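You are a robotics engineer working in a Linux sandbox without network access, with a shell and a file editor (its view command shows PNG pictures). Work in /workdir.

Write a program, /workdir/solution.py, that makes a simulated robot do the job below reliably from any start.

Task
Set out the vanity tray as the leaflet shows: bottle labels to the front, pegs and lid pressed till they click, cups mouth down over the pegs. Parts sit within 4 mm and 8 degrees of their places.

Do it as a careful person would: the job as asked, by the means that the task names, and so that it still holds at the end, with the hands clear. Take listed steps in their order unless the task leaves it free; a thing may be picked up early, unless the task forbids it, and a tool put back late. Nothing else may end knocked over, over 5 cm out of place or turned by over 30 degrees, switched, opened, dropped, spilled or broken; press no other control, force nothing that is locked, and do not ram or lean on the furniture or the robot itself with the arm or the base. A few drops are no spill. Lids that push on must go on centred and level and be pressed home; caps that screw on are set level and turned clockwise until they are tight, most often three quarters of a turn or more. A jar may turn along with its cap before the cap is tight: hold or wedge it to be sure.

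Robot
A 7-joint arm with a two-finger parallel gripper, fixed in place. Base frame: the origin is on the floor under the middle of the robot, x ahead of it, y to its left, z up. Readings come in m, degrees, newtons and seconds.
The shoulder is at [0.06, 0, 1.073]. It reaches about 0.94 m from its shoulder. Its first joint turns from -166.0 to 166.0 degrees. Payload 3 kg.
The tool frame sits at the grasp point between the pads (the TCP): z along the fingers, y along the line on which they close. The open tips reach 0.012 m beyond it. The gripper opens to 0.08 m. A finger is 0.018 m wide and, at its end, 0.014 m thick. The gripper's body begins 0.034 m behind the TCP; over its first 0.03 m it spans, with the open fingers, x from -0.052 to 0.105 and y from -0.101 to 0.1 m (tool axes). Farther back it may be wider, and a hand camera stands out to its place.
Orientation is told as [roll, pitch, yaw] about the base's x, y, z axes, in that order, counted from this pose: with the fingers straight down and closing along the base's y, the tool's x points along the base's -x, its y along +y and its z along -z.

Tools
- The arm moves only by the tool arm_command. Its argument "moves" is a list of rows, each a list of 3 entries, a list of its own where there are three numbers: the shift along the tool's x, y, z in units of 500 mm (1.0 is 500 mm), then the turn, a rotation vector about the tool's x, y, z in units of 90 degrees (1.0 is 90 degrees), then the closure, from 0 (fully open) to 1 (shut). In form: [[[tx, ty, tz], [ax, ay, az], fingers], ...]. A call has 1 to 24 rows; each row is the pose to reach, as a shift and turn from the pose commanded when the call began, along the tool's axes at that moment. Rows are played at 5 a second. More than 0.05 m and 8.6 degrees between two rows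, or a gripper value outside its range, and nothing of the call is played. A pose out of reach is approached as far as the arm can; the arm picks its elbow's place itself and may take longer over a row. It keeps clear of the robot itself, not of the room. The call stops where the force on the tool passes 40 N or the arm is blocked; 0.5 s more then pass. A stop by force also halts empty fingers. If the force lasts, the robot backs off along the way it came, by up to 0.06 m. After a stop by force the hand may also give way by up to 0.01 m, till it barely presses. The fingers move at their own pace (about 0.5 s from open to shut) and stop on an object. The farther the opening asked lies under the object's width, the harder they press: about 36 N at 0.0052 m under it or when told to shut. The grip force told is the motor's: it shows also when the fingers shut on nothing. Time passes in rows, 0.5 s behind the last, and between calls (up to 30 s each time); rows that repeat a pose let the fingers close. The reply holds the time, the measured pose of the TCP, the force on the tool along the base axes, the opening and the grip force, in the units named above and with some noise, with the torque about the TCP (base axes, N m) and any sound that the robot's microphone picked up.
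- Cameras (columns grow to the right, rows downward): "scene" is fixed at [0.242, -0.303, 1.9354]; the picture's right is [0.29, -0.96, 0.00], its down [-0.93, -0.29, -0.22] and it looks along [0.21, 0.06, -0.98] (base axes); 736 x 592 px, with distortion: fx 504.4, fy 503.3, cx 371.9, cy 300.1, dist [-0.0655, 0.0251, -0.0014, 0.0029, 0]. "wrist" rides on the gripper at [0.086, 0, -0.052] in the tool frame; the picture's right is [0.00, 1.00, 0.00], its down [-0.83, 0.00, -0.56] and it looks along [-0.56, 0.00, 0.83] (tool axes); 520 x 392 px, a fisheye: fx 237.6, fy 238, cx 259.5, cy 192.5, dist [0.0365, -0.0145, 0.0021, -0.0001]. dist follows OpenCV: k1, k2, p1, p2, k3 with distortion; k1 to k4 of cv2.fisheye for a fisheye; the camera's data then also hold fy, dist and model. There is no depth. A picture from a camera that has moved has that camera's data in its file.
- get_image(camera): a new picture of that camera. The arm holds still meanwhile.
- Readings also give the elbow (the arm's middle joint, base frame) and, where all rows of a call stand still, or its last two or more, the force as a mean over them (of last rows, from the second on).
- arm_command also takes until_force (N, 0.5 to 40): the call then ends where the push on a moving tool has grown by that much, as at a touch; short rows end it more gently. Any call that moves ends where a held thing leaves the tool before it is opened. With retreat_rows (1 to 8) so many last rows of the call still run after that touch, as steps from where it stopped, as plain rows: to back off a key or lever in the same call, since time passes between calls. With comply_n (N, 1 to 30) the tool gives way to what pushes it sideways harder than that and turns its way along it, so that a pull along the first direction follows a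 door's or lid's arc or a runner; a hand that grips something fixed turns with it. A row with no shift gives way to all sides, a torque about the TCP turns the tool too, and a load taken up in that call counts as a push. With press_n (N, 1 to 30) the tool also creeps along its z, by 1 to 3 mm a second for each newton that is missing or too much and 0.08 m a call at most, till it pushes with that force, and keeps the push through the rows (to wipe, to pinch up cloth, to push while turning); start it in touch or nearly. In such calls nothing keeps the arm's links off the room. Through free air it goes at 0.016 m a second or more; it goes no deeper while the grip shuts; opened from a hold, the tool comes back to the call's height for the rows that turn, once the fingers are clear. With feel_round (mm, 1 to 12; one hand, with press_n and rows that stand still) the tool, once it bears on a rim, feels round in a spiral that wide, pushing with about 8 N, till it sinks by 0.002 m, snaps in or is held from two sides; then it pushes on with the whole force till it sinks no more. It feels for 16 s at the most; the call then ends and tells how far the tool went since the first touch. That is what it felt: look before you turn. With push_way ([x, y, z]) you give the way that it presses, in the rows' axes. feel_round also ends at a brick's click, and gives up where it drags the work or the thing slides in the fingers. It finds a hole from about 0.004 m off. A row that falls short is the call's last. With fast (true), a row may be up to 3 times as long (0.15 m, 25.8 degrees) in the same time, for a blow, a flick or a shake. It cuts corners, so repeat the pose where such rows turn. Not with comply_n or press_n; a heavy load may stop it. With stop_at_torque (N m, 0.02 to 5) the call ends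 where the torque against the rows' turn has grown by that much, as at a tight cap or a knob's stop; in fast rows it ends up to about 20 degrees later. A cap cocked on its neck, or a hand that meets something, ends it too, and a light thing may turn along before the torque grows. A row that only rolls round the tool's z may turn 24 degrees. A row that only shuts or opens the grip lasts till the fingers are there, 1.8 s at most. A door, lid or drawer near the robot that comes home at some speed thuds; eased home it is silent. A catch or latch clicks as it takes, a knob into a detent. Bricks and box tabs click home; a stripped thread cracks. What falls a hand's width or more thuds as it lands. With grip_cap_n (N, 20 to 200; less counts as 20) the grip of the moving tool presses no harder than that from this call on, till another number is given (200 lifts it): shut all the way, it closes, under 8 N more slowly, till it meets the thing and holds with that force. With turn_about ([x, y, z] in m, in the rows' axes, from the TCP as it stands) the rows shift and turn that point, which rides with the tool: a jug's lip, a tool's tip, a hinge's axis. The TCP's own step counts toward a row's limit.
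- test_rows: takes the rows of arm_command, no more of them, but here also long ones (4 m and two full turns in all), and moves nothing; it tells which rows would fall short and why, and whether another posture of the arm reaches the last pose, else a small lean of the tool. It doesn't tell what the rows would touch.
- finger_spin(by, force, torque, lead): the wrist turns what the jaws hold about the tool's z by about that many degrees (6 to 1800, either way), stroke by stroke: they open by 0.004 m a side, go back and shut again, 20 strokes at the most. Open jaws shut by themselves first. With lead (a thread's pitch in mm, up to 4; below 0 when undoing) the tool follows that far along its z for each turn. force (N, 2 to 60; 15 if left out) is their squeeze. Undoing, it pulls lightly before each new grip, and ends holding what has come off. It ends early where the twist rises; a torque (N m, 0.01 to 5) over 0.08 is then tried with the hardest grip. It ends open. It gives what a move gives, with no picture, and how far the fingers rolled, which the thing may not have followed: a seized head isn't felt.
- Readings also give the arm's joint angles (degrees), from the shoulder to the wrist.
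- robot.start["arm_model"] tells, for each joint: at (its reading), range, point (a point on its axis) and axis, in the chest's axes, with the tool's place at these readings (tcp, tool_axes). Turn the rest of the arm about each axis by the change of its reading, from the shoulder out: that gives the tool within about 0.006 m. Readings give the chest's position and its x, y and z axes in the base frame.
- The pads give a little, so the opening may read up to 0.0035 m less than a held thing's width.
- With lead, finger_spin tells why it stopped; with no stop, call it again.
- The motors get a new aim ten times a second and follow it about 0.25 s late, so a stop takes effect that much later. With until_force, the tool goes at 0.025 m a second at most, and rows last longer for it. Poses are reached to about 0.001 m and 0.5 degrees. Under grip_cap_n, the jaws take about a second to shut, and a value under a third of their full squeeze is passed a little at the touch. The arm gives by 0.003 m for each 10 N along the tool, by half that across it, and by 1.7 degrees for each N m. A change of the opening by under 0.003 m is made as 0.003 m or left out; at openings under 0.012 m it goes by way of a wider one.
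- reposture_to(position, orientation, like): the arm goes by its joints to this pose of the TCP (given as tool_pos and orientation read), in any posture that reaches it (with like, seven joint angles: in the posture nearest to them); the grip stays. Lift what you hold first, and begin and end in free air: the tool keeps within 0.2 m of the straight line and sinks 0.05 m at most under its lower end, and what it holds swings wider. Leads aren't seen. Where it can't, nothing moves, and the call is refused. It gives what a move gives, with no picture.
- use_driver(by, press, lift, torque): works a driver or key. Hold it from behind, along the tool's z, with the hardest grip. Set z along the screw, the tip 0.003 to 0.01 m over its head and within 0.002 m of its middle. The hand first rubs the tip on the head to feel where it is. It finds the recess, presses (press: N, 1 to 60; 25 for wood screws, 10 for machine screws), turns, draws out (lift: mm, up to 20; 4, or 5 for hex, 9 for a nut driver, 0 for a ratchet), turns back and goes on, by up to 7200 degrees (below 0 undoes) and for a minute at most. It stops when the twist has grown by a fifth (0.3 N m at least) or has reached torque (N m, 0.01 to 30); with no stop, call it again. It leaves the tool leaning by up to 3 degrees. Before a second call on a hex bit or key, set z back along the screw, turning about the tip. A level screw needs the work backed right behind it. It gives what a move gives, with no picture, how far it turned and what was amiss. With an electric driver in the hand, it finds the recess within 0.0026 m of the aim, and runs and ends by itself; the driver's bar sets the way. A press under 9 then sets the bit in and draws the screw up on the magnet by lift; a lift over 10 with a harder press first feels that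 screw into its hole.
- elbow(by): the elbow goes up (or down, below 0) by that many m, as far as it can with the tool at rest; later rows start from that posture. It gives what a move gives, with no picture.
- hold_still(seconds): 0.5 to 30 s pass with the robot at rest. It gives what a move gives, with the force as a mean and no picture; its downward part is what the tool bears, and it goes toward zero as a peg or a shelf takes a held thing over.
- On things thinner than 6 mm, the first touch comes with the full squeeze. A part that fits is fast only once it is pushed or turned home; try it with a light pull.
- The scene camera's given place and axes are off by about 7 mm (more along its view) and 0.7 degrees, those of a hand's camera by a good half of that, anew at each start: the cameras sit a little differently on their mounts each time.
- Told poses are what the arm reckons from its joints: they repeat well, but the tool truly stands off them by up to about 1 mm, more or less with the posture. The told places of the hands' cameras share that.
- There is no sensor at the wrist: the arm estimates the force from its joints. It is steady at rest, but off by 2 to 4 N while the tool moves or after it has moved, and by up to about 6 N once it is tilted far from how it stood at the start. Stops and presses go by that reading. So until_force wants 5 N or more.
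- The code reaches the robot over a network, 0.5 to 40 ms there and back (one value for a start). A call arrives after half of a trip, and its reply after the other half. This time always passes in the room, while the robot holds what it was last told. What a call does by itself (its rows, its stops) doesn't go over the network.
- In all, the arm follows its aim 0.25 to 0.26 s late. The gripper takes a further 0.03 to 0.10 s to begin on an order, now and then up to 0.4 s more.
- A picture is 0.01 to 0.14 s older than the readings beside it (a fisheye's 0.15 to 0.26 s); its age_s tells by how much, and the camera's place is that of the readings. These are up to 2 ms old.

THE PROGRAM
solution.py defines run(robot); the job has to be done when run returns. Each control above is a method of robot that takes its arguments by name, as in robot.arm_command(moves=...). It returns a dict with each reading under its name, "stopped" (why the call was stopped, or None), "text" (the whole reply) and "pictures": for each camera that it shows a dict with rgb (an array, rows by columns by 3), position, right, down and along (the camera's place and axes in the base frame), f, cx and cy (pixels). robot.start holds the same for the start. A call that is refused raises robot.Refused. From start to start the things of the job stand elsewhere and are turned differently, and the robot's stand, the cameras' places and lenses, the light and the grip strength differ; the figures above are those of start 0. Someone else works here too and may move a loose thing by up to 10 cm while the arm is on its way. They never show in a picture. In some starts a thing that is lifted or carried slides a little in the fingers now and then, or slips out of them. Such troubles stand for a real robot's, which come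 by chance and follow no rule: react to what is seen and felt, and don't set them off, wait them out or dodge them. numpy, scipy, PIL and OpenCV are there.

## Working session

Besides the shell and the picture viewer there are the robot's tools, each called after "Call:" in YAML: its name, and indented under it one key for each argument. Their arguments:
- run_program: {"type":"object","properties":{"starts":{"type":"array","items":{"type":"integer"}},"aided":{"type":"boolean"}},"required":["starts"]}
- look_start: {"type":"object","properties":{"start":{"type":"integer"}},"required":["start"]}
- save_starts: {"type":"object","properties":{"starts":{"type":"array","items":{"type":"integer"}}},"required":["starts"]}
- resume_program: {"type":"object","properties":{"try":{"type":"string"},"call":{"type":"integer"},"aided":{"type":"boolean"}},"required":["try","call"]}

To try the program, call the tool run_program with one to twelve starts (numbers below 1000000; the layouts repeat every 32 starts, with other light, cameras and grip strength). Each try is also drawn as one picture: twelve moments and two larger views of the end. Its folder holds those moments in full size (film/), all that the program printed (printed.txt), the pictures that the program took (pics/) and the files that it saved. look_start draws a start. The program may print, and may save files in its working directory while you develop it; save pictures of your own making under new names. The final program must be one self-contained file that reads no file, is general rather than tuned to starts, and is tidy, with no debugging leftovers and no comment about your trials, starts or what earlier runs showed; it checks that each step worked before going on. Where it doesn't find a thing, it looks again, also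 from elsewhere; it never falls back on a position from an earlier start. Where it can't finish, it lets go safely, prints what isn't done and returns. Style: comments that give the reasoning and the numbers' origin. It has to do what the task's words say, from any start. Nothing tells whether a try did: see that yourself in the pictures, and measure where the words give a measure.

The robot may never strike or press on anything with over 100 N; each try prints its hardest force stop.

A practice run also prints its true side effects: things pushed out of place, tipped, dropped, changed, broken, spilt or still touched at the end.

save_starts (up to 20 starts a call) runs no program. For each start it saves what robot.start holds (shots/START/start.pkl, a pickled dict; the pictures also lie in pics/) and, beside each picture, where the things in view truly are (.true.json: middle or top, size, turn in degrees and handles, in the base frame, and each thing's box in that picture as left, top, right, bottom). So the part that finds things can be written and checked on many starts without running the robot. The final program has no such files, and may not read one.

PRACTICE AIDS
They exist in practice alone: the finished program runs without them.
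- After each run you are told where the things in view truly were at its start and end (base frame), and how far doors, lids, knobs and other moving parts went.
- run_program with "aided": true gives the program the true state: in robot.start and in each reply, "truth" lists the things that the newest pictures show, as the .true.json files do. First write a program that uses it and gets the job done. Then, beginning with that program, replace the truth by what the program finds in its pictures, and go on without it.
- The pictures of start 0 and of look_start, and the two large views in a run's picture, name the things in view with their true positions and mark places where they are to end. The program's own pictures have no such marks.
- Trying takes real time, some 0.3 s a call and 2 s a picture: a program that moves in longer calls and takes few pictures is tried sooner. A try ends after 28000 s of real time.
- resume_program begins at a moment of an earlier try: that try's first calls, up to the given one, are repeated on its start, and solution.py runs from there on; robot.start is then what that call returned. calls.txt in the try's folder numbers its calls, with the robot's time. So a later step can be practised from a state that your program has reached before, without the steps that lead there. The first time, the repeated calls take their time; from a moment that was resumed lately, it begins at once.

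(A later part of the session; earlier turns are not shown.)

```bash
cd /workdir && wc -l src/*.py dev/*.py && cat src/a_geom.py src/b_view.py
```

```text
   199 src/a_geom.py
   156 src/b_view.py
   207 src/c_parts.py
   233 src/d_find.py
   195 src/e_arm.py
   281 src/f_plan.py
   253 src/g_job.py
     4 src/z_run.py
     7 dev/calls.py
    38 dev/cam.py
   123 dev/common.py
    65 dev/explore_lib.py
    60 dev/hook.py
    11 dev/mont.py
    13 dev/moves.py
    12 dev/rect.py
     7 dev/resume.py
    12 dev/show.py
     9 dev/t1.py
    14 dev/t10.py
    24 dev/t11.py
    20 dev/t12.py
    12 dev/t13.py
    20 dev/t14.py
    18 dev/t15.py
    48 dev/t2.py
    44 dev/t3.py
    26 dev/t4.py
    13 dev/t5.py
    19 dev/t6.py
    20 dev/t7.py
    10 dev/t8.py
     9 dev/t9.py
  2182 total
from dataclasses import dataclass
from functools import cache, cached_property

import cv2
import numpy as np
from scipy.ndimage import gaussian_filter1d, grey_closing
from scipy.spatial import ConvexHull, Delaunay
from scipy.spatial.transform import Rotation

MM = 1e-3
DEG = np.pi / 180
UP = np.array([0.0, 0.0, 1.0])


# ----------------------------------------------------------------------------------------------
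# Poses, as 4 x 4 matrices
# ----------------------------------------------------------------------------------------------

def pose(position=(0, 0, 0), axes=None):
    T = np.eye(4)
    T[:3, 3] = position
    if axes is not None:
        T[:3, :3] = axes
    return T


def rotation(vector):
    return cv2.Rodrigues(np.asarray(vector, float))[0]


def upright(x, y, z, yaw=0.0):
    return pose((x, y, z), rotation((0, 0, yaw)))


def inverse(T):
    return pose(-T[:3, :3].T @ T[:3, 3], T[:3, :3].T)


def transform(T, points):
    return np.asarray(points) @ T[:3, :3].T + T[:3, 3]


def shifted(T, shift):
    return pose(T[:3, 3] + shift, T[:3, :3])


def nudged(T, step, frame):
    """T after a small shift and turn (six numbers) in the axes, and about the origin, of frame."""
    return frame @ pose(step[:3], rotation(step[3:6])) @ inverse(frame) @ T


def yaw_of(T):
    return np.arctan2(T[1, 0] - T[0, 1], T[0, 0] + T[1, 1])


def lean_of(T):
    return np.arccos(np.clip(T[2, 2], -1, 1))


def wrap(angle, period=2 * np.pi):
    return (angle + period / 2) % period - period / 2


def unit(vectors):
    return vectors / (np.linalg.norm(vectors, axis=-1, keepdims=True) + 1e-12)


def gap(A, B):
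    """Distance and angle between two poses."""
    turn = Rotation.from_matrix(A[:3, :3].T @ B[:3, :3])
    return np.linalg.norm(A[:3, 3] - B[:3, 3]), turn.magnitude()


# ----------------------------------------------------------------------------------------------
# Shapes: convex solids (what hides and what collides) and edges (what a picture shows)
# ----------------------------------------------------------------------------------------------

def circle(radius, z, x=0.0, y=0.0, sides=32):
    angle = np.arange(sides) * 2 * np.pi / sides
    return np.stack([x + radius * np.cos(angle), y + radius * np.sin(angle), np.full(sides, z)], 1)


def rectangle(length, width, z, x=0.0, y=0.0):
    signs = np.array([[-1, -1, 0], [1, -1, 0], [1, 1, 0], [-1, 1, 0]])
    return signs * [length / 2, width / 2, 0] + [x, y, z]


class Shape:
    """A thing's form. It is built in millimetres and kept in metres, with z up from its foot."""

    def __init__(self):
        self.solids = []                # (corners, face planes) of each convex piece
        self.points = np.zeros((0, 3))  # samples on its fixed edges ...
        self.tangents = np.zeros((0, 3))
        self.hollow = np.zeros(0, bool)  # ... and whether they rim a hollow, which looks darker
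        self.cones = []                 # round walls, whose outline depends on the viewpoint

    def solid(self, *rings):
        corners = np.vstack(rings) * MM
        planes = np.unique(ConvexHull(corners).equations.round(6), axis=0)
        self.solids.append((corners, planes))
        return self

    def _edge(self, points, tangents, hollow):
        self.points = np.vstack([self.points, points * MM])
        self.tangents = np.vstack([self.tangents, unit(tangents)])
        self.hollow = np.append(self.hollow, np.full(len(points), hollow))
        return self

    def line(self, a, b, hollow=False, spare=2.5, spacing=3.0):
        """A straight edge. Its ends are spared, since corners are rounded and blurred."""
        a, b = np.array(a, float), np.array(b, float)
        length = np.linalg.norm(b - a)
        if length <= 2 * spare:
            return self
        along = np.linspace(spare, length - spare, int(np.clip(length / spacing, 2, 30)))
        return self._edge(a + np.outer(along / length, b - a), np.tile(b - a, (len(along), 1)), hollow)

    def outline(self, corners, **style):
        for a, b in zip(corners, np.roll(corners, -1, 0)):
            self.line(a, b, **style)
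        return self

    def ring(self, radius, z, x=0.0, y=0.0, hollow=False):
        points = circle(radius, z, x, y, int(np.clip(2.2 * radius, 16, 56)))
        return self._edge(points, np.cross(UP, points - [x, y, z]), hollow)

    def box(self, length, width, height, foot=0.0, spare=2.5):
        low, high = rectangle(length, width, foot), rectangle(length, width, height)
        for a, b in zip(low, high):
            self.line(a, b, spare=spare)
        return self.solid(low, high).outline(low, spare=spare).outline(high, spare=spare)

    def lathe(self, profile, rings=()):
        """A turned body through the given (radius, height) pairs; rings are its visible creases."""
        for (r0, z0), (r1, z1) in zip(profile, profile[1:]):
            if z1 > z0:
                self.solid(circle(r0, z0, sides=20), circle(r1, z1, sides=20))
                if z1 - z0 > 6:
                    self.cones.append(np.array([r0, z0, r1, z1]) * MM)
        for radius, z in rings:
            self.ring(radius, z)
        return self

    def edges(self, eye):
        """Edge samples (points, tangents, hollow) as seen from eye, all in the shape's own frame."""
        points, tangents = [self.points], [self.tangents]
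        bearing, reach = np.arctan2(eye[1], eye[0]), np.hypot(eye[0], eye[1])
        for r0, z0, r1, z1 in self.cones:
            # Sight lines graze a cone where cos(angle) = its radius at eye level / the eye's reach.
            level = r0 + (r1 - r0) * (eye[2] - z0) / (z1 - z0)
            if abs(level) < 0.95 * reach:
                share = np.linspace(0.08, 0.92, int(np.clip((z1 - z0) / (3 * MM), 3, 24)))[:, None]
                for angle in bearing + np.arccos(level / reach) * np.array([-1, 1]):
                    out = np.array([np.cos(angle), np.sin(angle), 0])
                    a, b = r0 * out + z0 * UP, r1 * out + z1 * UP
                    points.append(a + share * (b - a))
                    tangents.append(np.tile(unit(b - a), (len(share), 1)))
        points = np.vstack(points)
        return points, np.vstack(tangents), np.pad(self.hollow, (0, len(points) - len(self.hollow)))

    def entry(self, starts, ends, grow):
        """The share of each segment at which it enters the shape, grown by so much (else inf)."""
        starts = np.broadcast_to(starts, ends.shape)
        span = ends - starts
        way = unit(span)
        first = np.full(len(ends), np.inf)
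        for corners, planes in self.solids:
            middle = corners.mean(0)
            size = np.linalg.norm(corners - middle, axis=1).max() + abs(grow)
            to_middle = middle - starts
            passing = (to_middle ** 2).sum(1) - (to_middle * way).sum(1) ** 2
            near = np.flatnonzero(passing < size ** 2)
            if len(near):
                rate = span[near] @ planes[:, :3].T
                room = grow - planes[:, 3] - starts[near] @ planes[:, :3].T
                cut = room / np.where(rate == 0, 1e-12, rate)
                enter = np.maximum(np.where(rate < 0, cut, 0).max(1), 0)
                leave = np.minimum(np.where(rate >= 0, cut, 1).min(1), 1)
                first[near] = np.minimum(first[near], np.where(enter < leave, enter, np.inf))
        return first

    def hides(self, eye, points, grow):
        return np.isfinite(self.entry(eye, points, grow))

    def corners(self):
        return np.vstack([corners for corners, _ in self.solids])

    @cache
    def skin(self, spacing):
        """Points all over the surface, about so far apart."""
        points = []
        for corners, _ in self.solids:
            for a, b, c in corners[ConvexHull(corners).simplices]:
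                n = int(max(np.linalg.norm([a - b, b - c, c - a], axis=1)) / spacing) + 1
                i, j = np.array([(i, j) for i in range(n + 1) for j in range(n + 1 - i)]).T / n
                points.append(a + np.outer(i, b - a) + np.outer(j, c - a))
        points = np.vstack([self.corners()] + points)
        return points[np.unique(np.round(points / spacing), axis=0, return_index=True)[1]]


# ----------------------------------------------------------------------------------------------
# Pictures, and fitting shapes to their edges
# ----------------------------------------------------------------------------------------------

class View:
    """One picture of the hand's camera, with the poses that the tool and the camera had."""

    def __init__(self, picture, tool, mount, opening):
        self.rgb = picture["rgb"].astype(np.float32)
        self.smooth = cv2.GaussianBlur(self.rgb, (0, 0), 0.6)
        self.tool, self.camera = tool, tool @ mount
        self.own = [(PALM, tool), (finger_shape(opening), tool)]    # what of the hand is in the way
        self.focal = np.array([picture["f"], picture.get("fy", picture["f"])])
        self.centre = np.array([picture["cx"], picture["cy"]])
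        self.lens = picture["dist"]
        # The brightest fifth of any picture of the work is the white counter.
        some = self.smooth[::4, ::4].reshape(-1, 3)
        self.white = np.median(some[some.sum(1) >= np.percentile(some.sum(1), 80)], 0)

    @property
    def eye(self):
        return self.camera[:3, 3]

    def pixels(self, local):
        """Pixels of points given in the camera's frame, and whether they are in the picture."""
        x, y, z = local[..., 0], local[..., 1], local[..., 2]
        off_axis = np.sqrt(x * x + y * y) + 1e-9
        angle = np.arctan2(off_axis, z)
        k, a2 = self.lens, angle * angle
        scale = angle * (1 + a2 * (k[0] + a2 * (k[1] + a2 * (k[2] + a2 * k[3])))) / off_axis
        u, v = x * scale * self.focal[0] + self.centre[0], y * scale * self.focal[1] + self.centre[1]
        rows, columns = self.rgb.shape[:2]
        # The fisheye's picture is a disc that goes black a little beyond 59 degrees.
        inside = (u > 3) & (v > 3) & (u < columns - 4) & (v < rows - 4) & (angle < 59 * DEG)
        return np.stack([u, v], -1), inside

    def project(self, points):
        return self.pixels(transform(inverse(self.camera), points))

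    def sample(self, pixels, image=None, method=cv2.INTER_LINEAR):
        image = self.smooth if image is None else image
        if pixels.size == 0:
            return np.zeros(pixels.shape[:-1] + image.shape[2:], np.float32)
        grid = pixels.reshape(len(pixels), -1, 2).astype(np.float32)
        values = cv2.remap(image, grid, None, method, borderMode=cv2.BORDER_REPLICATE)
        return values.reshape(pixels.shape[:-1] + image.shape[2:])

    def tint(self, rgb):
        """Redness, blueness and log(brightness), all against the counter: free of cast and light."""
        level = (np.maximum(rgb, 0) + 6) / (self.white + 6)     # 6 damps the grain in the dark
        top = level.max(-1, keepdims=True)
        return np.concatenate([(level[..., ::2] - level[..., 1:2]) / top, np.log(top)], -1)

    def clear(self, points, others=()):
        """Which points are in the picture with neither the robot nor the other things before them."""
        seen = self.project(points)[1]
        for shape, T, grow in [(s, T, 2 * MM) for s, T in self.own] + [(s, T, MM) for s, T in others]:
            back, index = inverse(T), np.flatnonzero(seen)
            seen[index] = ~shape.hides(transform(back, self.eye), transform(back, points[index]), grow)
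        return seen

    def visible_edges(self, shape, T, others=()):
        """The shape's edge samples that show: own points, pixels, normals in the picture, hollow."""
        eye = transform(inverse(T), self.eye)
        points, tangents, hollow = shape.edges(eye)
        keep = ~shape.hides(eye, points, -0.4 * MM)
        keep[keep] = self.clear(transform(T, points[keep]), others)
        points, tangents, hollow = points[keep], tangents[keep], hollow[keep]
        pixels = self.project(transform(T, points))[0]
        along = unit(self.project(transform(T, points + 0.5 * MM * tangents))[0] - pixels)
        # Rims run anticlockwise seen from above, so this normal points out of the hollow.
        return points, pixels, along[:, ::-1] * [-1, 1], hollow

    def steps(self, pixels, normals, hollow, reach):
        """Seeks a step in colour within reach of each pixel, along its normal: (offset, strength).

        Strength runs from 0 (no more than grain) to 1 (a clear edge)."""
        across = np.arange(-reach - 1, reach + 1.01, 0.5)
        along = normals[:, ::-1] * [1, -1]
        grid = (pixels[:, None, None] + across[:, None, None] * normals[:, None, None]
                + np.array([-1.5, 0, 1.5])[:, None] * along[:, None, None])
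        profile = self.sample(grid, method=cv2.INTER_CUBIC).mean(2)
        slope = profile[:, 2:] - profile[:, :-2]
        size = np.where(hollow[:, None], slope.mean(2), np.sqrt((slope ** 2).mean(2)))
        before, middle, after = size[:, :-2], size[:, 1:-1], size[:, 2:]
        places = across[2:-2]
        merit = np.sqrt(np.maximum(middle, 0)) * np.exp(-0.5 * (places / reach) ** 2)
        merit *= (middle >= before) & (middle > after)
        best = (np.arange(len(pixels)), merit.argmax(1))
        bend = np.minimum(before[best] - 2 * middle[best] + after[best], -1e-6)
        offset = places[best[1]] + np.clip(0.25 * (before[best] - after[best]) / bend, -0.25, 0.25)
        # The grain makes slopes of up to about 1.5 grey levels a pixel.
        strength = np.clip((middle[best] - 1.5) / 4, 0, 1) * (merit[best] > 0)
        return offset, strength


@dataclass
class Fit:
    step: np.ndarray      # the numbers that were sought
    spread: np.ndarray    # their standard deviations
    support: float        # the share of the visible edges that the pictures confirm
    count: int            # the number of visible edge samples


def fit_edges(shape, placing, sigma, reaches, others=()):
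    """Finds the numbers that lay the shape's edges on those in the pictures.

    placing(numbers) gives a (view, camera pose, shape pose) for each picture; sigma tells how far
    each number may be from zero; reaches are the search widths in pixels, one for each round."""
    sigma = np.array(sigma, float)
    free = np.flatnonzero(sigma > 0)
    step = np.zeros(len(sigma))
    for reach in reaches:
        matches, strengths = [], []
        for view, camera, T in placing(step):
            # Seen from a camera that has moved, the shape is as if it had moved the other way.
            points, pixels, normals, hollow = view.visible_edges(
                shape, view.camera @ inverse(camera) @ T, others)
            offset, strength = view.steps(pixels, normals, hollow, reach)
            matches.append((points, normals, (pixels * normals).sum(1) + offset))
            strengths.append(strength)
        strength = np.concatenate(strengths)

        def misses(numbers):
            return np.concatenate([
                (view.pixels(transform(inverse(camera) @ T, points))[0] * normals).sum(1) - found
                for (view, camera, T), (points, normals, found) in zip(placing(numbers), matches)])

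        miss = misses(step)
        probes = np.diag(0.01 * sigma)[free]
        jacobian = np.stack([(misses(step + probe) - miss) / 0.01 for probe in probes], 1)
        change = np.zeros(len(free))
        for width in np.geomspace(0.6 * reach, max(0.2 * reach, 0.45), 6):
            weight = strength / (1 + ((miss + jacobian @ change) / width) ** 2) ** 2
            # Neighbouring samples err alike, so each counts as if it were 1 pixel uncertain.
            normal = jacobian.T @ (jacobian * weight[:, None]) + np.eye(len(free))
            change = -np.linalg.solve(normal, jacobian.T @ (weight * miss) + step[free] / sigma[free])
        step[free] += change * sigma[free]
    spread = np.zeros(len(sigma))
    spread[free] = np.sqrt(np.diag(np.linalg.inv(normal))) * sigma[free]
    agree = strength * (np.abs(miss + jacobian @ change) < 0.8)
    return Fit(step, spread, agree.sum() / max(len(agree), 1), len(agree))


def fit_pose(shape, T, views, sigma, reaches, others=(), frame=None):
    """Refines a shape's pose; sigma is for shifts and turns in frame (else level, at its foot)."""
    frame = pose(T[:3, 3]) if frame is None else frame

    def placing(step):
        moved = nudged(T, step, frame)
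        return [(view, view.camera, moved) for view in views]

    fit = fit_edges(shape, placing, sigma, reaches, others)
    return nudged(T, fit.step, frame), fit
```

```bash
cd /workdir && cat src/c_parts.py
```

```text
# ----------------------------------------------------------------------------------------------
# The set. Sizes (mm) and colours were measured on the parts; fronts are towards their own -y.
# ----------------------------------------------------------------------------------------------

COUNTER = 0.74          # the counter's nominal height; the calibration measures it anew
TRAY_TOP, TRAY_FLOOR = 20, 10
CADDY_TOP, CELL_FLOOR = 62, 5
DISH_TOP, DISH_FLOOR = 22, 14
PEG_X = (93.8, 174.4)
BOTTLE_X = (-84.1, -39.1, 5.9, 50.9)
BACK_ROW, FRONT_ROW, SLOT = 40.1, -49.7, (144.1, -54.6)
# The caddy's cells: x, y, length, width.
CELLS = {"yellow carton": (-23.2, -13.4, 42.5, 19), "pink carton": (23.2, -13.4, 42.5, 19),
         "teal kit": (-31.3, 12.6, 28.4, 19.6), "comb": (0, 12.6, 28.4, 15.7),
         "orange kit": (31.3, 12.6, 28.4, 19.6)}


def tray_shape():
    shape = Shape().solid(rectangle(440, 180, 0), rectangle(440, 180, TRAY_TOP))
    shape.outline(rectangle(438, 179, TRAY_TOP - 0.7), spare=12, spacing=12)
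    rounds = [(30, -174, BACK_ROW), (25, 22.9, BACK_ROW)] + [(38.6, x, BACK_ROW) for x in PEG_X]
    for radius, x, y in rounds + [(15, x, FRONT_ROW) for x in BOTTLE_X]:
        shape.ring(radius, TRAY_TOP, x, y, hollow=True)
    for length, width, x, y in [(102.2, 60.2, -74, BACK_ROW), (84.2, 58.2, -164, FRONT_ROW),
                                (62, 4.7, *SLOT)]:
        shape.outline(rectangle(length, width, TRAY_TOP, x, y), hollow=True, spacing=4)
    return shape


def caddy_shape():
    foot, top = rectangle(99.6, 57.6, 0), rectangle(99.6, 57.6, CADDY_TOP)
    shape = Shape().solid(foot, top).outline(foot, spare=5).outline(top, spare=5)
    for x, y, length, width in CELLS.values():
        shape.outline(rectangle(length, width, CADDY_TOP, x, y), hollow=True)
    return shape


def rack_shape():
    shape = Shape().box(309, 49, 35, spare=5)
    for x in (-45, 12):                             # two cells that stay empty
        shape.outline(rectangle(41.5, 17.5, 35, x), hollow=True)
    return shape


def on_leaflet(*places):
    """Points of the sheet, which leans back by 30 degrees, from their x and their way up it."""
    return np.array([(x, up * np.cos(60 * DEG), 6.6 + up * np.sin(60 * DEG)) for x, up in places])


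def leaflet_shape():
    face = on_leaflet((-210, 0), (210, 0), (210, 300), (-210, 300))
    return Shape().solid(face, rectangle(420, 170, 0, y=83)).outline(face, spacing=12)


def dispenser_shape():
    shape = Shape().lathe([(28.8, 0), (28.8, 115), (25, 127), (16, 138), (16, 152.5), (4, 152.5),
                           (4, 179), (11.7, 179), (11.7, 189.5)],
                          [(28.8, 1), (16, 152.5), (11.7, 179), (11.7, 189.5)])
    shape.solid(rectangle(6, 27, 183, y=-23), rectangle(6, 27, 188, y=-23))     # the spout
    for x in (-3, 3):
        shape.line((x, -12, 186.5), (x, -35, 186.5), spacing=1.5)
    return shape


def dish_shape():
    shape = Shape().solid(rectangle(82, 56, 0), rectangle(82, 56, DISH_FLOOR))
    for length, width, x, y in [(9, 56, -36.5, 0), (9, 56, 36.5, 0), (82, 9, 0, -23.5), (82, 9, 0, 23.5)]:
        shape.solid(rectangle(length, width, DISH_FLOOR, x, y), rectangle(length, width, DISH_TOP, x, y))
    for length, width, z in [(82, 56, 0), (81.5, 55.5, 21.5), (65, 39, 21)]:
        shape.outline(rectangle(length, width, z), spare=6)
    return shape


@dataclass
class Hold:
    """A way to take a part from above. At yaw 0 the fingers close along its y, the camera at -x."""
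    width: float            # of the part between the pads
    tips: float             # how low the finger tips go on it
    yaws: tuple = tuple(range(0, 360, 15))
    x: float = 0
    slack: float = 0        # how far the hand may also be off that place, along the pads
    spare: float = 6        # between each open pad and the part
    cost: float = 0
    final: bool = True      # fit for seating the part, not only for setting it aside
    tilts: tuple = (0, 8, -8, 16, -16, 24, -24, 32, -32, 40, -40, 48, -48, 56, -56)


ACROSS, LENGTHWISE = (0, 180), (90, 270)


@dataclass(eq=False)
class Kind:
    """What all parts of one sort share."""
    shape: Shape
    period: float           # the turn (degrees) after which its form is the same; 0 if it is round
    core: list              # inner points at which its colour shows from above
    holds: list = ()
    stands: bool = True     # whether it can be set aside on the bare counter
    squeeze: float = 200    # the most that the fingers may press it with (N); 200 is no limit
    dent: float = None      # if even 20 N would crush it: how far the fingers may press it in


def along_x(z, *places):
    return [(x, 0, z) for x in places]


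def round_z(radius, z):
    return circle(radius, z, sides=4).tolist()


def turned(profile, rings):
    return Shape().lathe(profile, rings)


TRAY = Kind(tray_shape(), 360, [])
LEAFLET = Kind(leaflet_shape(), 360,        # its colour is that of its darkest pictures
               on_leaflet((100, 36), (145, 36), (190, 36), (-15, 29), (55, 20), (-160, 136)))
RACK = Kind(rack_shape(), 360, along_x(34, -148, -74, -16, 148))
BLOCK = Kind(Shape().box(99.5, 39.5, 20), 180, along_x(20, -42, 0, 42))
PEG = Kind(turned([(4.8, 0), (4.8, 6), (8, 6), (8, 58.3), (5.1, 61.4)],
                  [(4.8, 0), (8, 58.3), (5.1, 61.4)]), 0,
           along_x(52, -3, 3), [Hold(16, 42, slack=6)], stands=False)
CUP = Kind(turned([(36, 0), (36, 4), (34.3, 4), (26.3, 85.3)], [(26.3, 85.3), (33.6, 12.5)]), 0,
           round_z(14, 84), [Hold(56, 66, slack=6, spare=7)], dent=4)
JAR = Kind(turned([(24, 0), (24, 55)], [(24, 0), (23.9, 55)]), 0, round_z(22, 54),
           [Hold(48, 37, slack=6), Hold(48, 44, cost=0.5)])
LID = Kind(turned([(20.5, 0), (20.5, 6), (23.8, 6), (23.8, 11.5), (8, 11.5), (8, 25.3)],
                  [(23.8, 11.5), (23.8, 7.3), (8, 25.3)]), 0, round_z(15, 10), [Hold(16, 13.5)])
CADDY = Kind(caddy_shape(), 360, along_x(CADDY_TOP - 1, -47, -15, 15, 47),
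             [Hold(58, 44, ACROSS, slack=20), Hold(58, 52, ACROSS, slack=20, cost=1),
              Hold(58, 44, ACROSS, slack=42, cost=2, final=False)])
CARTON = Kind(Shape().box(39.8, 16, 100), 180, along_x(100, -12, 0, 12),
              [Hold(16, 80, ACROSS, slack=12), Hold(40, 80, LENGTHWISE, cost=1),
               Hold(16, 90, ACROSS, slack=18, cost=2, final=False), Hold(40, 90, LENGTHWISE, slack=6, cost=2, final=False)], squeeze=20)
KIT = Kind(Shape().box(26, 17, 190), 180, along_x(190, -6, 6), [Hold(17, 168, ACROSS)], stands=False, squeeze=20)
COMB = Kind(Shape().box(26, 13, 150), 180, along_x(120, -6, 6), [Hold(13, 131, ACROSS)], stands=False, squeeze=20)
DISPENSER = Kind(dispenser_shape(), 360, round_z(8, 152) + round_z(5, 188),
                 [Hold(23.4, 174, LENGTHWISE), Hold(23.4, 174, (70, 110, 250, 290), cost=0.5)])
DISH = Kind(dish_shape(), 180, along_x(22, -37, -15, 15, 37),
            [Hold(9, 17, LENGTHWISE, x, slack=7, tilts=(0, 8, -8, 16, -16)) for x in (-36.5, 36.5)] + [Hold(56, 8, ACROSS, slack=22)])
SOAP = Kind(Shape().box(52.3, 30.5, 19.5, foot=1.2, spare=5), 180, along_x(20, -16, 0, 16),
            [Hold(54, 8, LENGTHWISE, slack=7), Hold(34, 8, ACROSS, slack=15)])
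# A bottle is seated with the camera before its label, so that the label's way can be measured.
BOTTLE = Kind(turned([(14, 0), (14, 63), (10.4, 67), (10.4, 83.5)], [(13.9, 0.5), (10, 83.5)]), 0, round_z(3, 82),
              [Hold(20, 68, (90,), spare=4), Hold(20, 68, (75, 105), spare=4, cost=0.5),
               Hold(20, 68, (60, 120), spare=4, cost=2), Hold(20, 68, final=False)])
SIGN = Kind(Shape().box(60, 3, 80), 180, along_x(74, -18, 0, 18), [Hold(3, 62, ACROSS)], stands=False)


@dataclass(eq=False)
class Thing:
    name: str
    kind: Kind
    colour: tuple = None    # as View.tint gives it
    home: tuple = None      # a part that comes in a holder: the holder's name, and x and z in it
    seat: tuple = None      # what it goes into: that thing's name, and x, y and z of its foot there
    depth: float = 10       # how far its foot goes under the rim of its seat
    turns: tuple = (0,)     # the ways (degrees) that it may face in its seat
    clicks: bool = False
    pose: np.ndarray = None
    host: "Thing" = None    # what it stands in now
    seated: bool = False
    failed: tuple = ()      # the grips that the arm turned out not to manage
    label: np.ndarray = 0   # a bottle: the misfit of each turn of its label, from all pictures so far


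WHITE = (0, -0.02, 0)


def make_things():
    """The furniture, and then the parts in the leaflet's order."""
    any_way, either = tuple(range(0, 360, 15)), (0, 180)

    def on_tray(x, y, z=TRAY_FLOOR):
        return "tray", x, y, z

    def in_caddy(name, kind, colour, home=None):
        return Thing(name, kind, colour, home and ("rack", home, 5),
                     ("caddy", *CELLS[name][:2], CELL_FLOOR), CADDY_TOP - CELL_FLOOR, either)

    sides = list(zip(("left", "right"), (-25, 25), PEG_X))
    bottles = [("shampoo", (0.35, -0.33, -0.1)), ("conditioner", WHITE),
               ("shower gel", (-0.36, -0.32, -0.4)), ("body lotion", (-0.21, 0.32, -0.2))]
    return {thing.name: thing for thing in [
        Thing("tray", TRAY), Thing("leaflet", LEAFLET, (0.03, -0.06, -0.9)),
        Thing("rack", RACK, (0.2, -0.24, -0.3)), Thing("peg block", BLOCK, (0.19, -0.2, -0.42)),
        *[Thing(f"{side} peg", PEG, (0.2, -0.5, -0.45), ("peg block", home, 14),
                on_tray(x, BACK_ROW, 4), 6, any_way, clicks=True) for side, home, x in sides],
        *[Thing(f"{side} cup", CUP, WHITE, seat=on_tray(x, BACK_ROW), turns=any_way)
          for side, _, x in sides],
        Thing("jar", JAR, (-0.1, -0.06, -0.6), seat=on_tray(22.9, BACK_ROW), turns=any_way),
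        Thing("lid", LID, (0.2, -0.21, -0.36), None, ("jar", 0, 0, 50), 6, any_way, clicks=True),
        Thing("caddy", CADDY, (0.01, -0.01, -1.5), seat=on_tray(-74, BACK_ROW)),
        in_caddy("yellow carton", CARTON, (0.08, -0.56, -0.15)),
        in_caddy("pink carton", CARTON, (0.25, 0.05, -0.12)),
        # With both kits beside it, in the rack or in the caddy, the hand can't get down to the comb.
        in_caddy("orange kit", KIT, (0.37, -0.3, -0.12), home=51),
        in_caddy("comb", COMB, (-0.05, -0.04, -0.7), home=85),
        in_caddy("teal kit", KIT, (-0.5, 0.12, -0.3), home=125),
        Thing("dispenser", DISPENSER, (0.03, -0.07, -1.8), seat=on_tray(-174, BACK_ROW)),
        Thing("dish", DISH, WHITE, seat=on_tray(-164, FRONT_ROW), turns=either),
        Thing("soap", SOAP, (0.12, 0.26, -0.2), None, ("dish", 0, 0, DISH_FLOOR), DISH_TOP - DISH_FLOOR, either),
        *[Thing(name, BOTTLE, colour, seat=on_tray(x, FRONT_ROW))
          for (name, colour), x in zip(bottles, BOTTLE_X)],
        Thing("sign", SIGN, (0.04, -0.07, -0.2), ("rack", -112, 5), on_tray(*SLOT))]}
```

```bash
cd /workdir && cat src/d_find.py
```

```text
# ----------------------------------------------------------------------------------------------
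# Finding things
# ----------------------------------------------------------------------------------------------

FOUND = 0.2


def note(*words):
    print(*words)


def likeness(tints, colour):
    """From 0 to 1. Shade and gloss change brightness a lot, and strong colours more than pale ones."""
    spread = 0.075 + 0.1 * np.hypot(*colour[:2])
    return np.exp(-0.5 * (((tints - np.float32(colour)) / np.float32([spread, spread, 0.55])) ** 2).sum(-1))


def colour_match(thing, T, views, others=()):
    """How well the pictures show the thing's colour, were it at T."""
    core = transform(T, np.reshape(thing.kind.core, (-1, 3)) * MM)
    match = [likeness(view.tint(view.sample(view.project(core[view.clear(core, others)])[0])), thing.colour)
             for view in views] if len(core) else [[1.0]]
    match = np.concatenate(match)
    return match.mean() if len(match) else 0.0


class Search:
    """Seeks upright things on a patch of the counter.

    The pictures are laid on level planes. On the plane at the height of a thing's top, that top
    shows in its true form and in the same place in all of them, while everything else blurs."""

    def __init__(self, views, frame, size, cell, others=()):
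        self.views, self.frame, self.cell, self.others = views, frame, cell, list(others)
        x, y = (np.arange(-side / 2, side / 2, cell) for side in size)
        self.grid = np.stack(np.meshgrid(x, y, 0.0), -1)[:, :, 0].astype(np.float32)
        self.planes = {}

    def plane(self, height):
        """At this height (mm): the edges, as doubled directions, and the tints."""
        if height not in self.planes:
            points = transform(self.frame, self.grid + height * MM * UP)
            total = np.full(points.shape[:2], 0.3, np.float32)
            edges, tints = np.zeros(total.shape, np.complex64), np.zeros(points.shape, np.float32)
            for view in self.views:
                sparse = points[1::3, 1::3]
                clear = view.clear(sparse.reshape(-1, 3), self.others).reshape(sparse.shape[:2])
                if not clear.any():
                    continue
                distance = np.linalg.norm(sparse - view.eye, axis=2)
                # A picture counts by the pixels that it spends on the place.
                weight = clear * (view.eye[2] - sparse[..., 2]).clip(0) / distance ** 3
                weight = cv2.resize(weight.astype(np.float32), points.shape[1::-1])
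                blur = 0.35 * self.cell * view.focal[0] / max(distance[clear].min(), 0.1)
                image = cv2.GaussianBlur(view.rgb, (0, 0), max(blur, 0.6))
                laid = view.sample(view.project(points)[0], image)
                slope = (cv2.Sobel(laid, -1, 1, 0) + 1j * cv2.Sobel(laid, -1, 0, 1)) / 8
                doubled = (slope ** 2).mean(2)
                edges += weight * doubled / (np.abs(doubled) + 5.0)     # 5: the grain's level
                tints += weight[..., None] * view.tint(laid)
                total += weight
            self.planes[height] = edges / total, tints / total[..., None]
        return self.planes[height]

    def candidates(self, thing, count, foot=0, turn=None):
        """The likeliest poses of the thing, best first: foot so high (mm), turned by up to turn."""
        kind, shape = thing.kind, thing.kind.shape
        crown = np.flatnonzero(~shape.hides(0.4 * UP, shape.points, -0.4 * MM)
                               & (np.abs(shape.tangents[:, 2]) < 0.1))
        crown = crown[::len(crown) // 90 + 1]
        points, tangents = shape.points[crown], shape.tangents[crown]
        core = np.reshape(kind.core, (-1, 3)) * MM
        size = np.linalg.norm(points[:, :2], axis=1).max()
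        turn = turn or kind.period * DEG / 2
        yaws = np.arange(-turn, turn, 1.5 * self.cell / size) if turn else [0.0]
        pad = int(size / self.cell) + 3
        rows, columns = self.grid.shape[:2]

        def padded(image):
            return np.pad(cv2.GaussianBlur(image.astype(np.float32), (0, 0), 0.7), pad)

        def window(image, point):
            column, row = np.rint(point[:2] / self.cell).astype(int) + pad
            return image[row:row + rows, column:column + columns]

        def levels(samples):
            return [3 * round((z / MM + foot) / 3) for z in samples[:, 2]]

        edge_levels, core_levels = levels(points), levels(core)
        edges = {z: (padded(self.plane(z)[0].real), padded(self.plane(z)[0].imag))
                 for z in set(edge_levels)}
        colours = {z: padded(likeness(self.plane(z)[1], thing.colour) ** 0.5) for z in set(core_levels)}
        best, best_yaw = np.full((rows, columns), -1.0, np.float32), np.zeros((rows, columns))
        for yaw in yaws:
            axes = rotation(yaw * UP).T
            score = np.zeros((rows, columns), np.float32)
            for point, (x, y, _), z in zip(points @ axes, tangents @ axes, edge_levels):
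                for image, factor in zip(edges[z], (y * y - x * x, -2 * x * y)):
                    cv2.scaleAdd(window(image, point), factor / len(points), score, score)
            if len(core):
                score *= sum(window(colours[z], point)
                             for point, z in zip(core @ axes, core_levels)) / len(core)
            best_yaw[score > best] = yaw
            best = np.maximum(best, score)
        peaks = np.argwhere((best == cv2.dilate(best, np.ones((7, 7), np.uint8))) & (best > 0.01))
        peaks = sorted(map(tuple, peaks), key=lambda at: -best[at])[:count]
        return [self.frame @ upright(*self.grid[at][:2], foot * MM, best_yaw[at]) for at in peaks]


ROUND_ABOUT = np.arange(0, 360, 2) * DEG


def label_misfit(bottle, T, view, others=()):
    """For each turn of the label from the -y of T: how badly that would explain the picture.

    The wall is unrolled and compared with pale paper that reaches 62 degrees to either side. On
    the white bottle the paper does not show, and its three lines of centred print serve instead."""
    normals = np.stack([np.sin(ROUND_ABOUT), -np.cos(ROUND_ABOUT), 0 * ROUND_ABOUT], 1)
    heights = np.arange(21.0, 57.0, 0.5)
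    wall = transform(T, (13.9 * normals[:, None] + heights[:, None] * UP) * MM)
    sight = view.eye - wall[:, len(heights) // 2]
    facing = (unit(sight) * (normals @ T[:3, :3].T)).sum(1)
    clear = view.clear(wall[:, 4::8].reshape(-1, 3), others).reshape(len(wall), -1).all(1)
    # A column counts by the square of the pixels that a degree of it takes up.
    weight = clear * (facing > 0.25) * (0.1 * facing / np.linalg.norm(sight, axis=1)) ** 2
    tints = view.tint(view.sample(view.project(wall)[0]))

    def compare(seen, half_width):
        apart = np.abs(wrap(ROUND_ABOUT[:, None] - ROUND_ABOUT)) / DEG
        return (np.clip((half_width - apart) / 6 + 0.5, 0, 1) - seen.clip(0, 1)) ** 2 @ weight

    if bottle.colour != WHITE:
        own = np.array(bottle.colour[:2])
        return 3 * compare(1.6 - 2 * np.median(tints[..., :2], 1) @ own / (own @ own), 62)
    # Print is darker than the blank paper over and under it, whatever the shading.
    ink = cv2.morphologyEx(cv2.GaussianBlur(tints[..., 2], (0, 0), 1.5), cv2.MORPH_BLACKHAT, np.ones((1, 19)))
    misfit = 0
    for height, half_width in ((50, 35), (37.5, 47), (27.5, 25)):
        line = grey_closing(ink[:, np.abs(heights - height) < 2.6].max(1), 5, mode="wrap")
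        misfit = misfit + compare((line - 0.02) / 0.06, half_width)
    return misfit


def face_label(bottle, views, others=()):
    """Adds these pictures to what is known of the label, and turns the bottle's pose to match."""
    misfit = bottle.label + sum(label_misfit(bottle, bottle.pose, view, others) for view in views)
    # Where several turns fit alike, as on a side not yet seen, take the middle one.
    best = gaussian_filter1d(misfit, 1, mode="wrap") + 0.02 * gaussian_filter1d(misfit, 20, mode="wrap")
    bottle.label = np.roll(misfit, -best.argmin())
    bottle.pose = bottle.pose @ upright(0, 0, 0, ROUND_ABOUT[best.argmin()])


class World:
    """What is known of where things are."""

    def __init__(self):
        self.things = make_things()
        self.tray = self.things["tray"]
        self.counter = COUNTER

    def obstacles(self, *but):
        return [(thing.kind.shape, thing.pose) for thing in self.things.values()
                if thing.pose is not None and thing not in but]

    def terrain(self, *but):
        return Terrain(self.obstacles(*but), self.counter)

    def put(self, thing, T):
        """Sets a thing's pose, and with it those of all that stands in it."""
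        for other in self.things.values():
            if other.host is thing:
                self.put(other, T @ inverse(thing.pose) @ other.pose)
        thing.pose = T

    def seat(self, thing, turn=0):
        host, *place = thing.seat
        return self.things[host].pose @ upright(*np.array(place) * MM, turn * DEG)

    def refine(self, thing, T, views, doubt=3 * MM, but=()):
        """Fits a resting thing that is within about doubt of T: its pose and a rating from 0 to 1."""
        kind, others = thing.kind, self.obstacles(thing, *but)
        corners = transform(T, kind.shape.corners())
        middle = (corners.min(0) + corners.max(0)) / 2
        views = sorted((view for view in views if view.project(corners)[1].any()),
                       key=lambda view: np.linalg.norm(view.eye - middle))[:7]
        if not views:
            return T, 0.0
        reach = np.clip(1.5 * doubt * views[0].focal[0] / np.linalg.norm(views[0].eye - middle), 3, 14)
        size = np.linalg.norm(corners[:, :2] - middle[:2], axis=1).max()
        turns = kind.period or lean_of(T) > 10 * DEG
        # Parts have play in a holder, and so may lean.
        lean = 1.5 * DEG if T[2, 3] > self.counter + 3 * MM else 0
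        T, fit = fit_pose(kind.shape, T, views, [doubt, doubt, 0.3 * MM, lean, lean, bool(turns) * doubt / size],
                          np.rint(np.geomspace(reach, 2, 4)), others)
        return T, fit.support * colour_match(thing, T, views, others) * min(fit.count / 30, 1)

    def vacant(self, thing, T):
        """Whether no other thing is known to be where this one would be."""
        inner = transform(T, thing.kind.shape.corners().mean(0)[None])
        return not any(shape.hides(transform(inverse(at), inner + MM), transform(inverse(at), inner), 0)[0]
                       for shape, at in self.obstacles(thing))

    def best(self, thing, guesses, views, doubt=3 * MM):
        rated = [self.refine(thing, T, views, doubt) for T in guesses if self.vacant(thing, T)]
        return max(rated, key=lambda pair: pair[1], default=(None, 0.0))

    def take_stock(self, views):
        """Finds all things that have no pose yet."""
        def settle(thing, guesses, doubt=3 * MM):
            T, rating = self.best(thing, guesses, views, doubt)
            if rating < 0.3: note("found", thing.name, round(rating, 2))
            if rating > FOUND:
                thing.pose = T

        leaflet = self.things["leaflet"]
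        if leaflet.pose is None:    # it stands behind the tray, facing the front
            search = Search(views, self.tray.pose @ pose((0.1, 0.25, 0)), (1.0, 0.4), 5 * MM, self.obstacles())
            settle(leaflet, search.candidates(leaflet, 3, turn=35 * DEG), 8 * MM)
        # White things show faintly on the white counter, so they are sought once the rest is masked.
        for white in (False, True):
            search = Search(views, self.tray.pose @ pose((0, 0.03, 0)), (1.36, 0.66), 2.5 * MM, self.obstacles())
            for thing in self.things.values():
                if thing.pose is None and thing is not leaflet and (thing.colour == WHITE) == white:
                    if thing.home and self.things[thing.home[0]].pose is not None:
                        holder, x, z = thing.home
                        settle(thing, [self.things[holder].pose @ pose((x * MM, 0, z * MM))], 2 * MM)
                        thing.host = None if thing.pose is None else self.things[holder]
                    if thing.pose is None:
                        settle(thing, search.candidates(thing, 10 if white else 4))
                    if thing.kind is BOTTLE and thing.pose is not None:
                        face_label(thing, views, self.obstacles(thing))
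```

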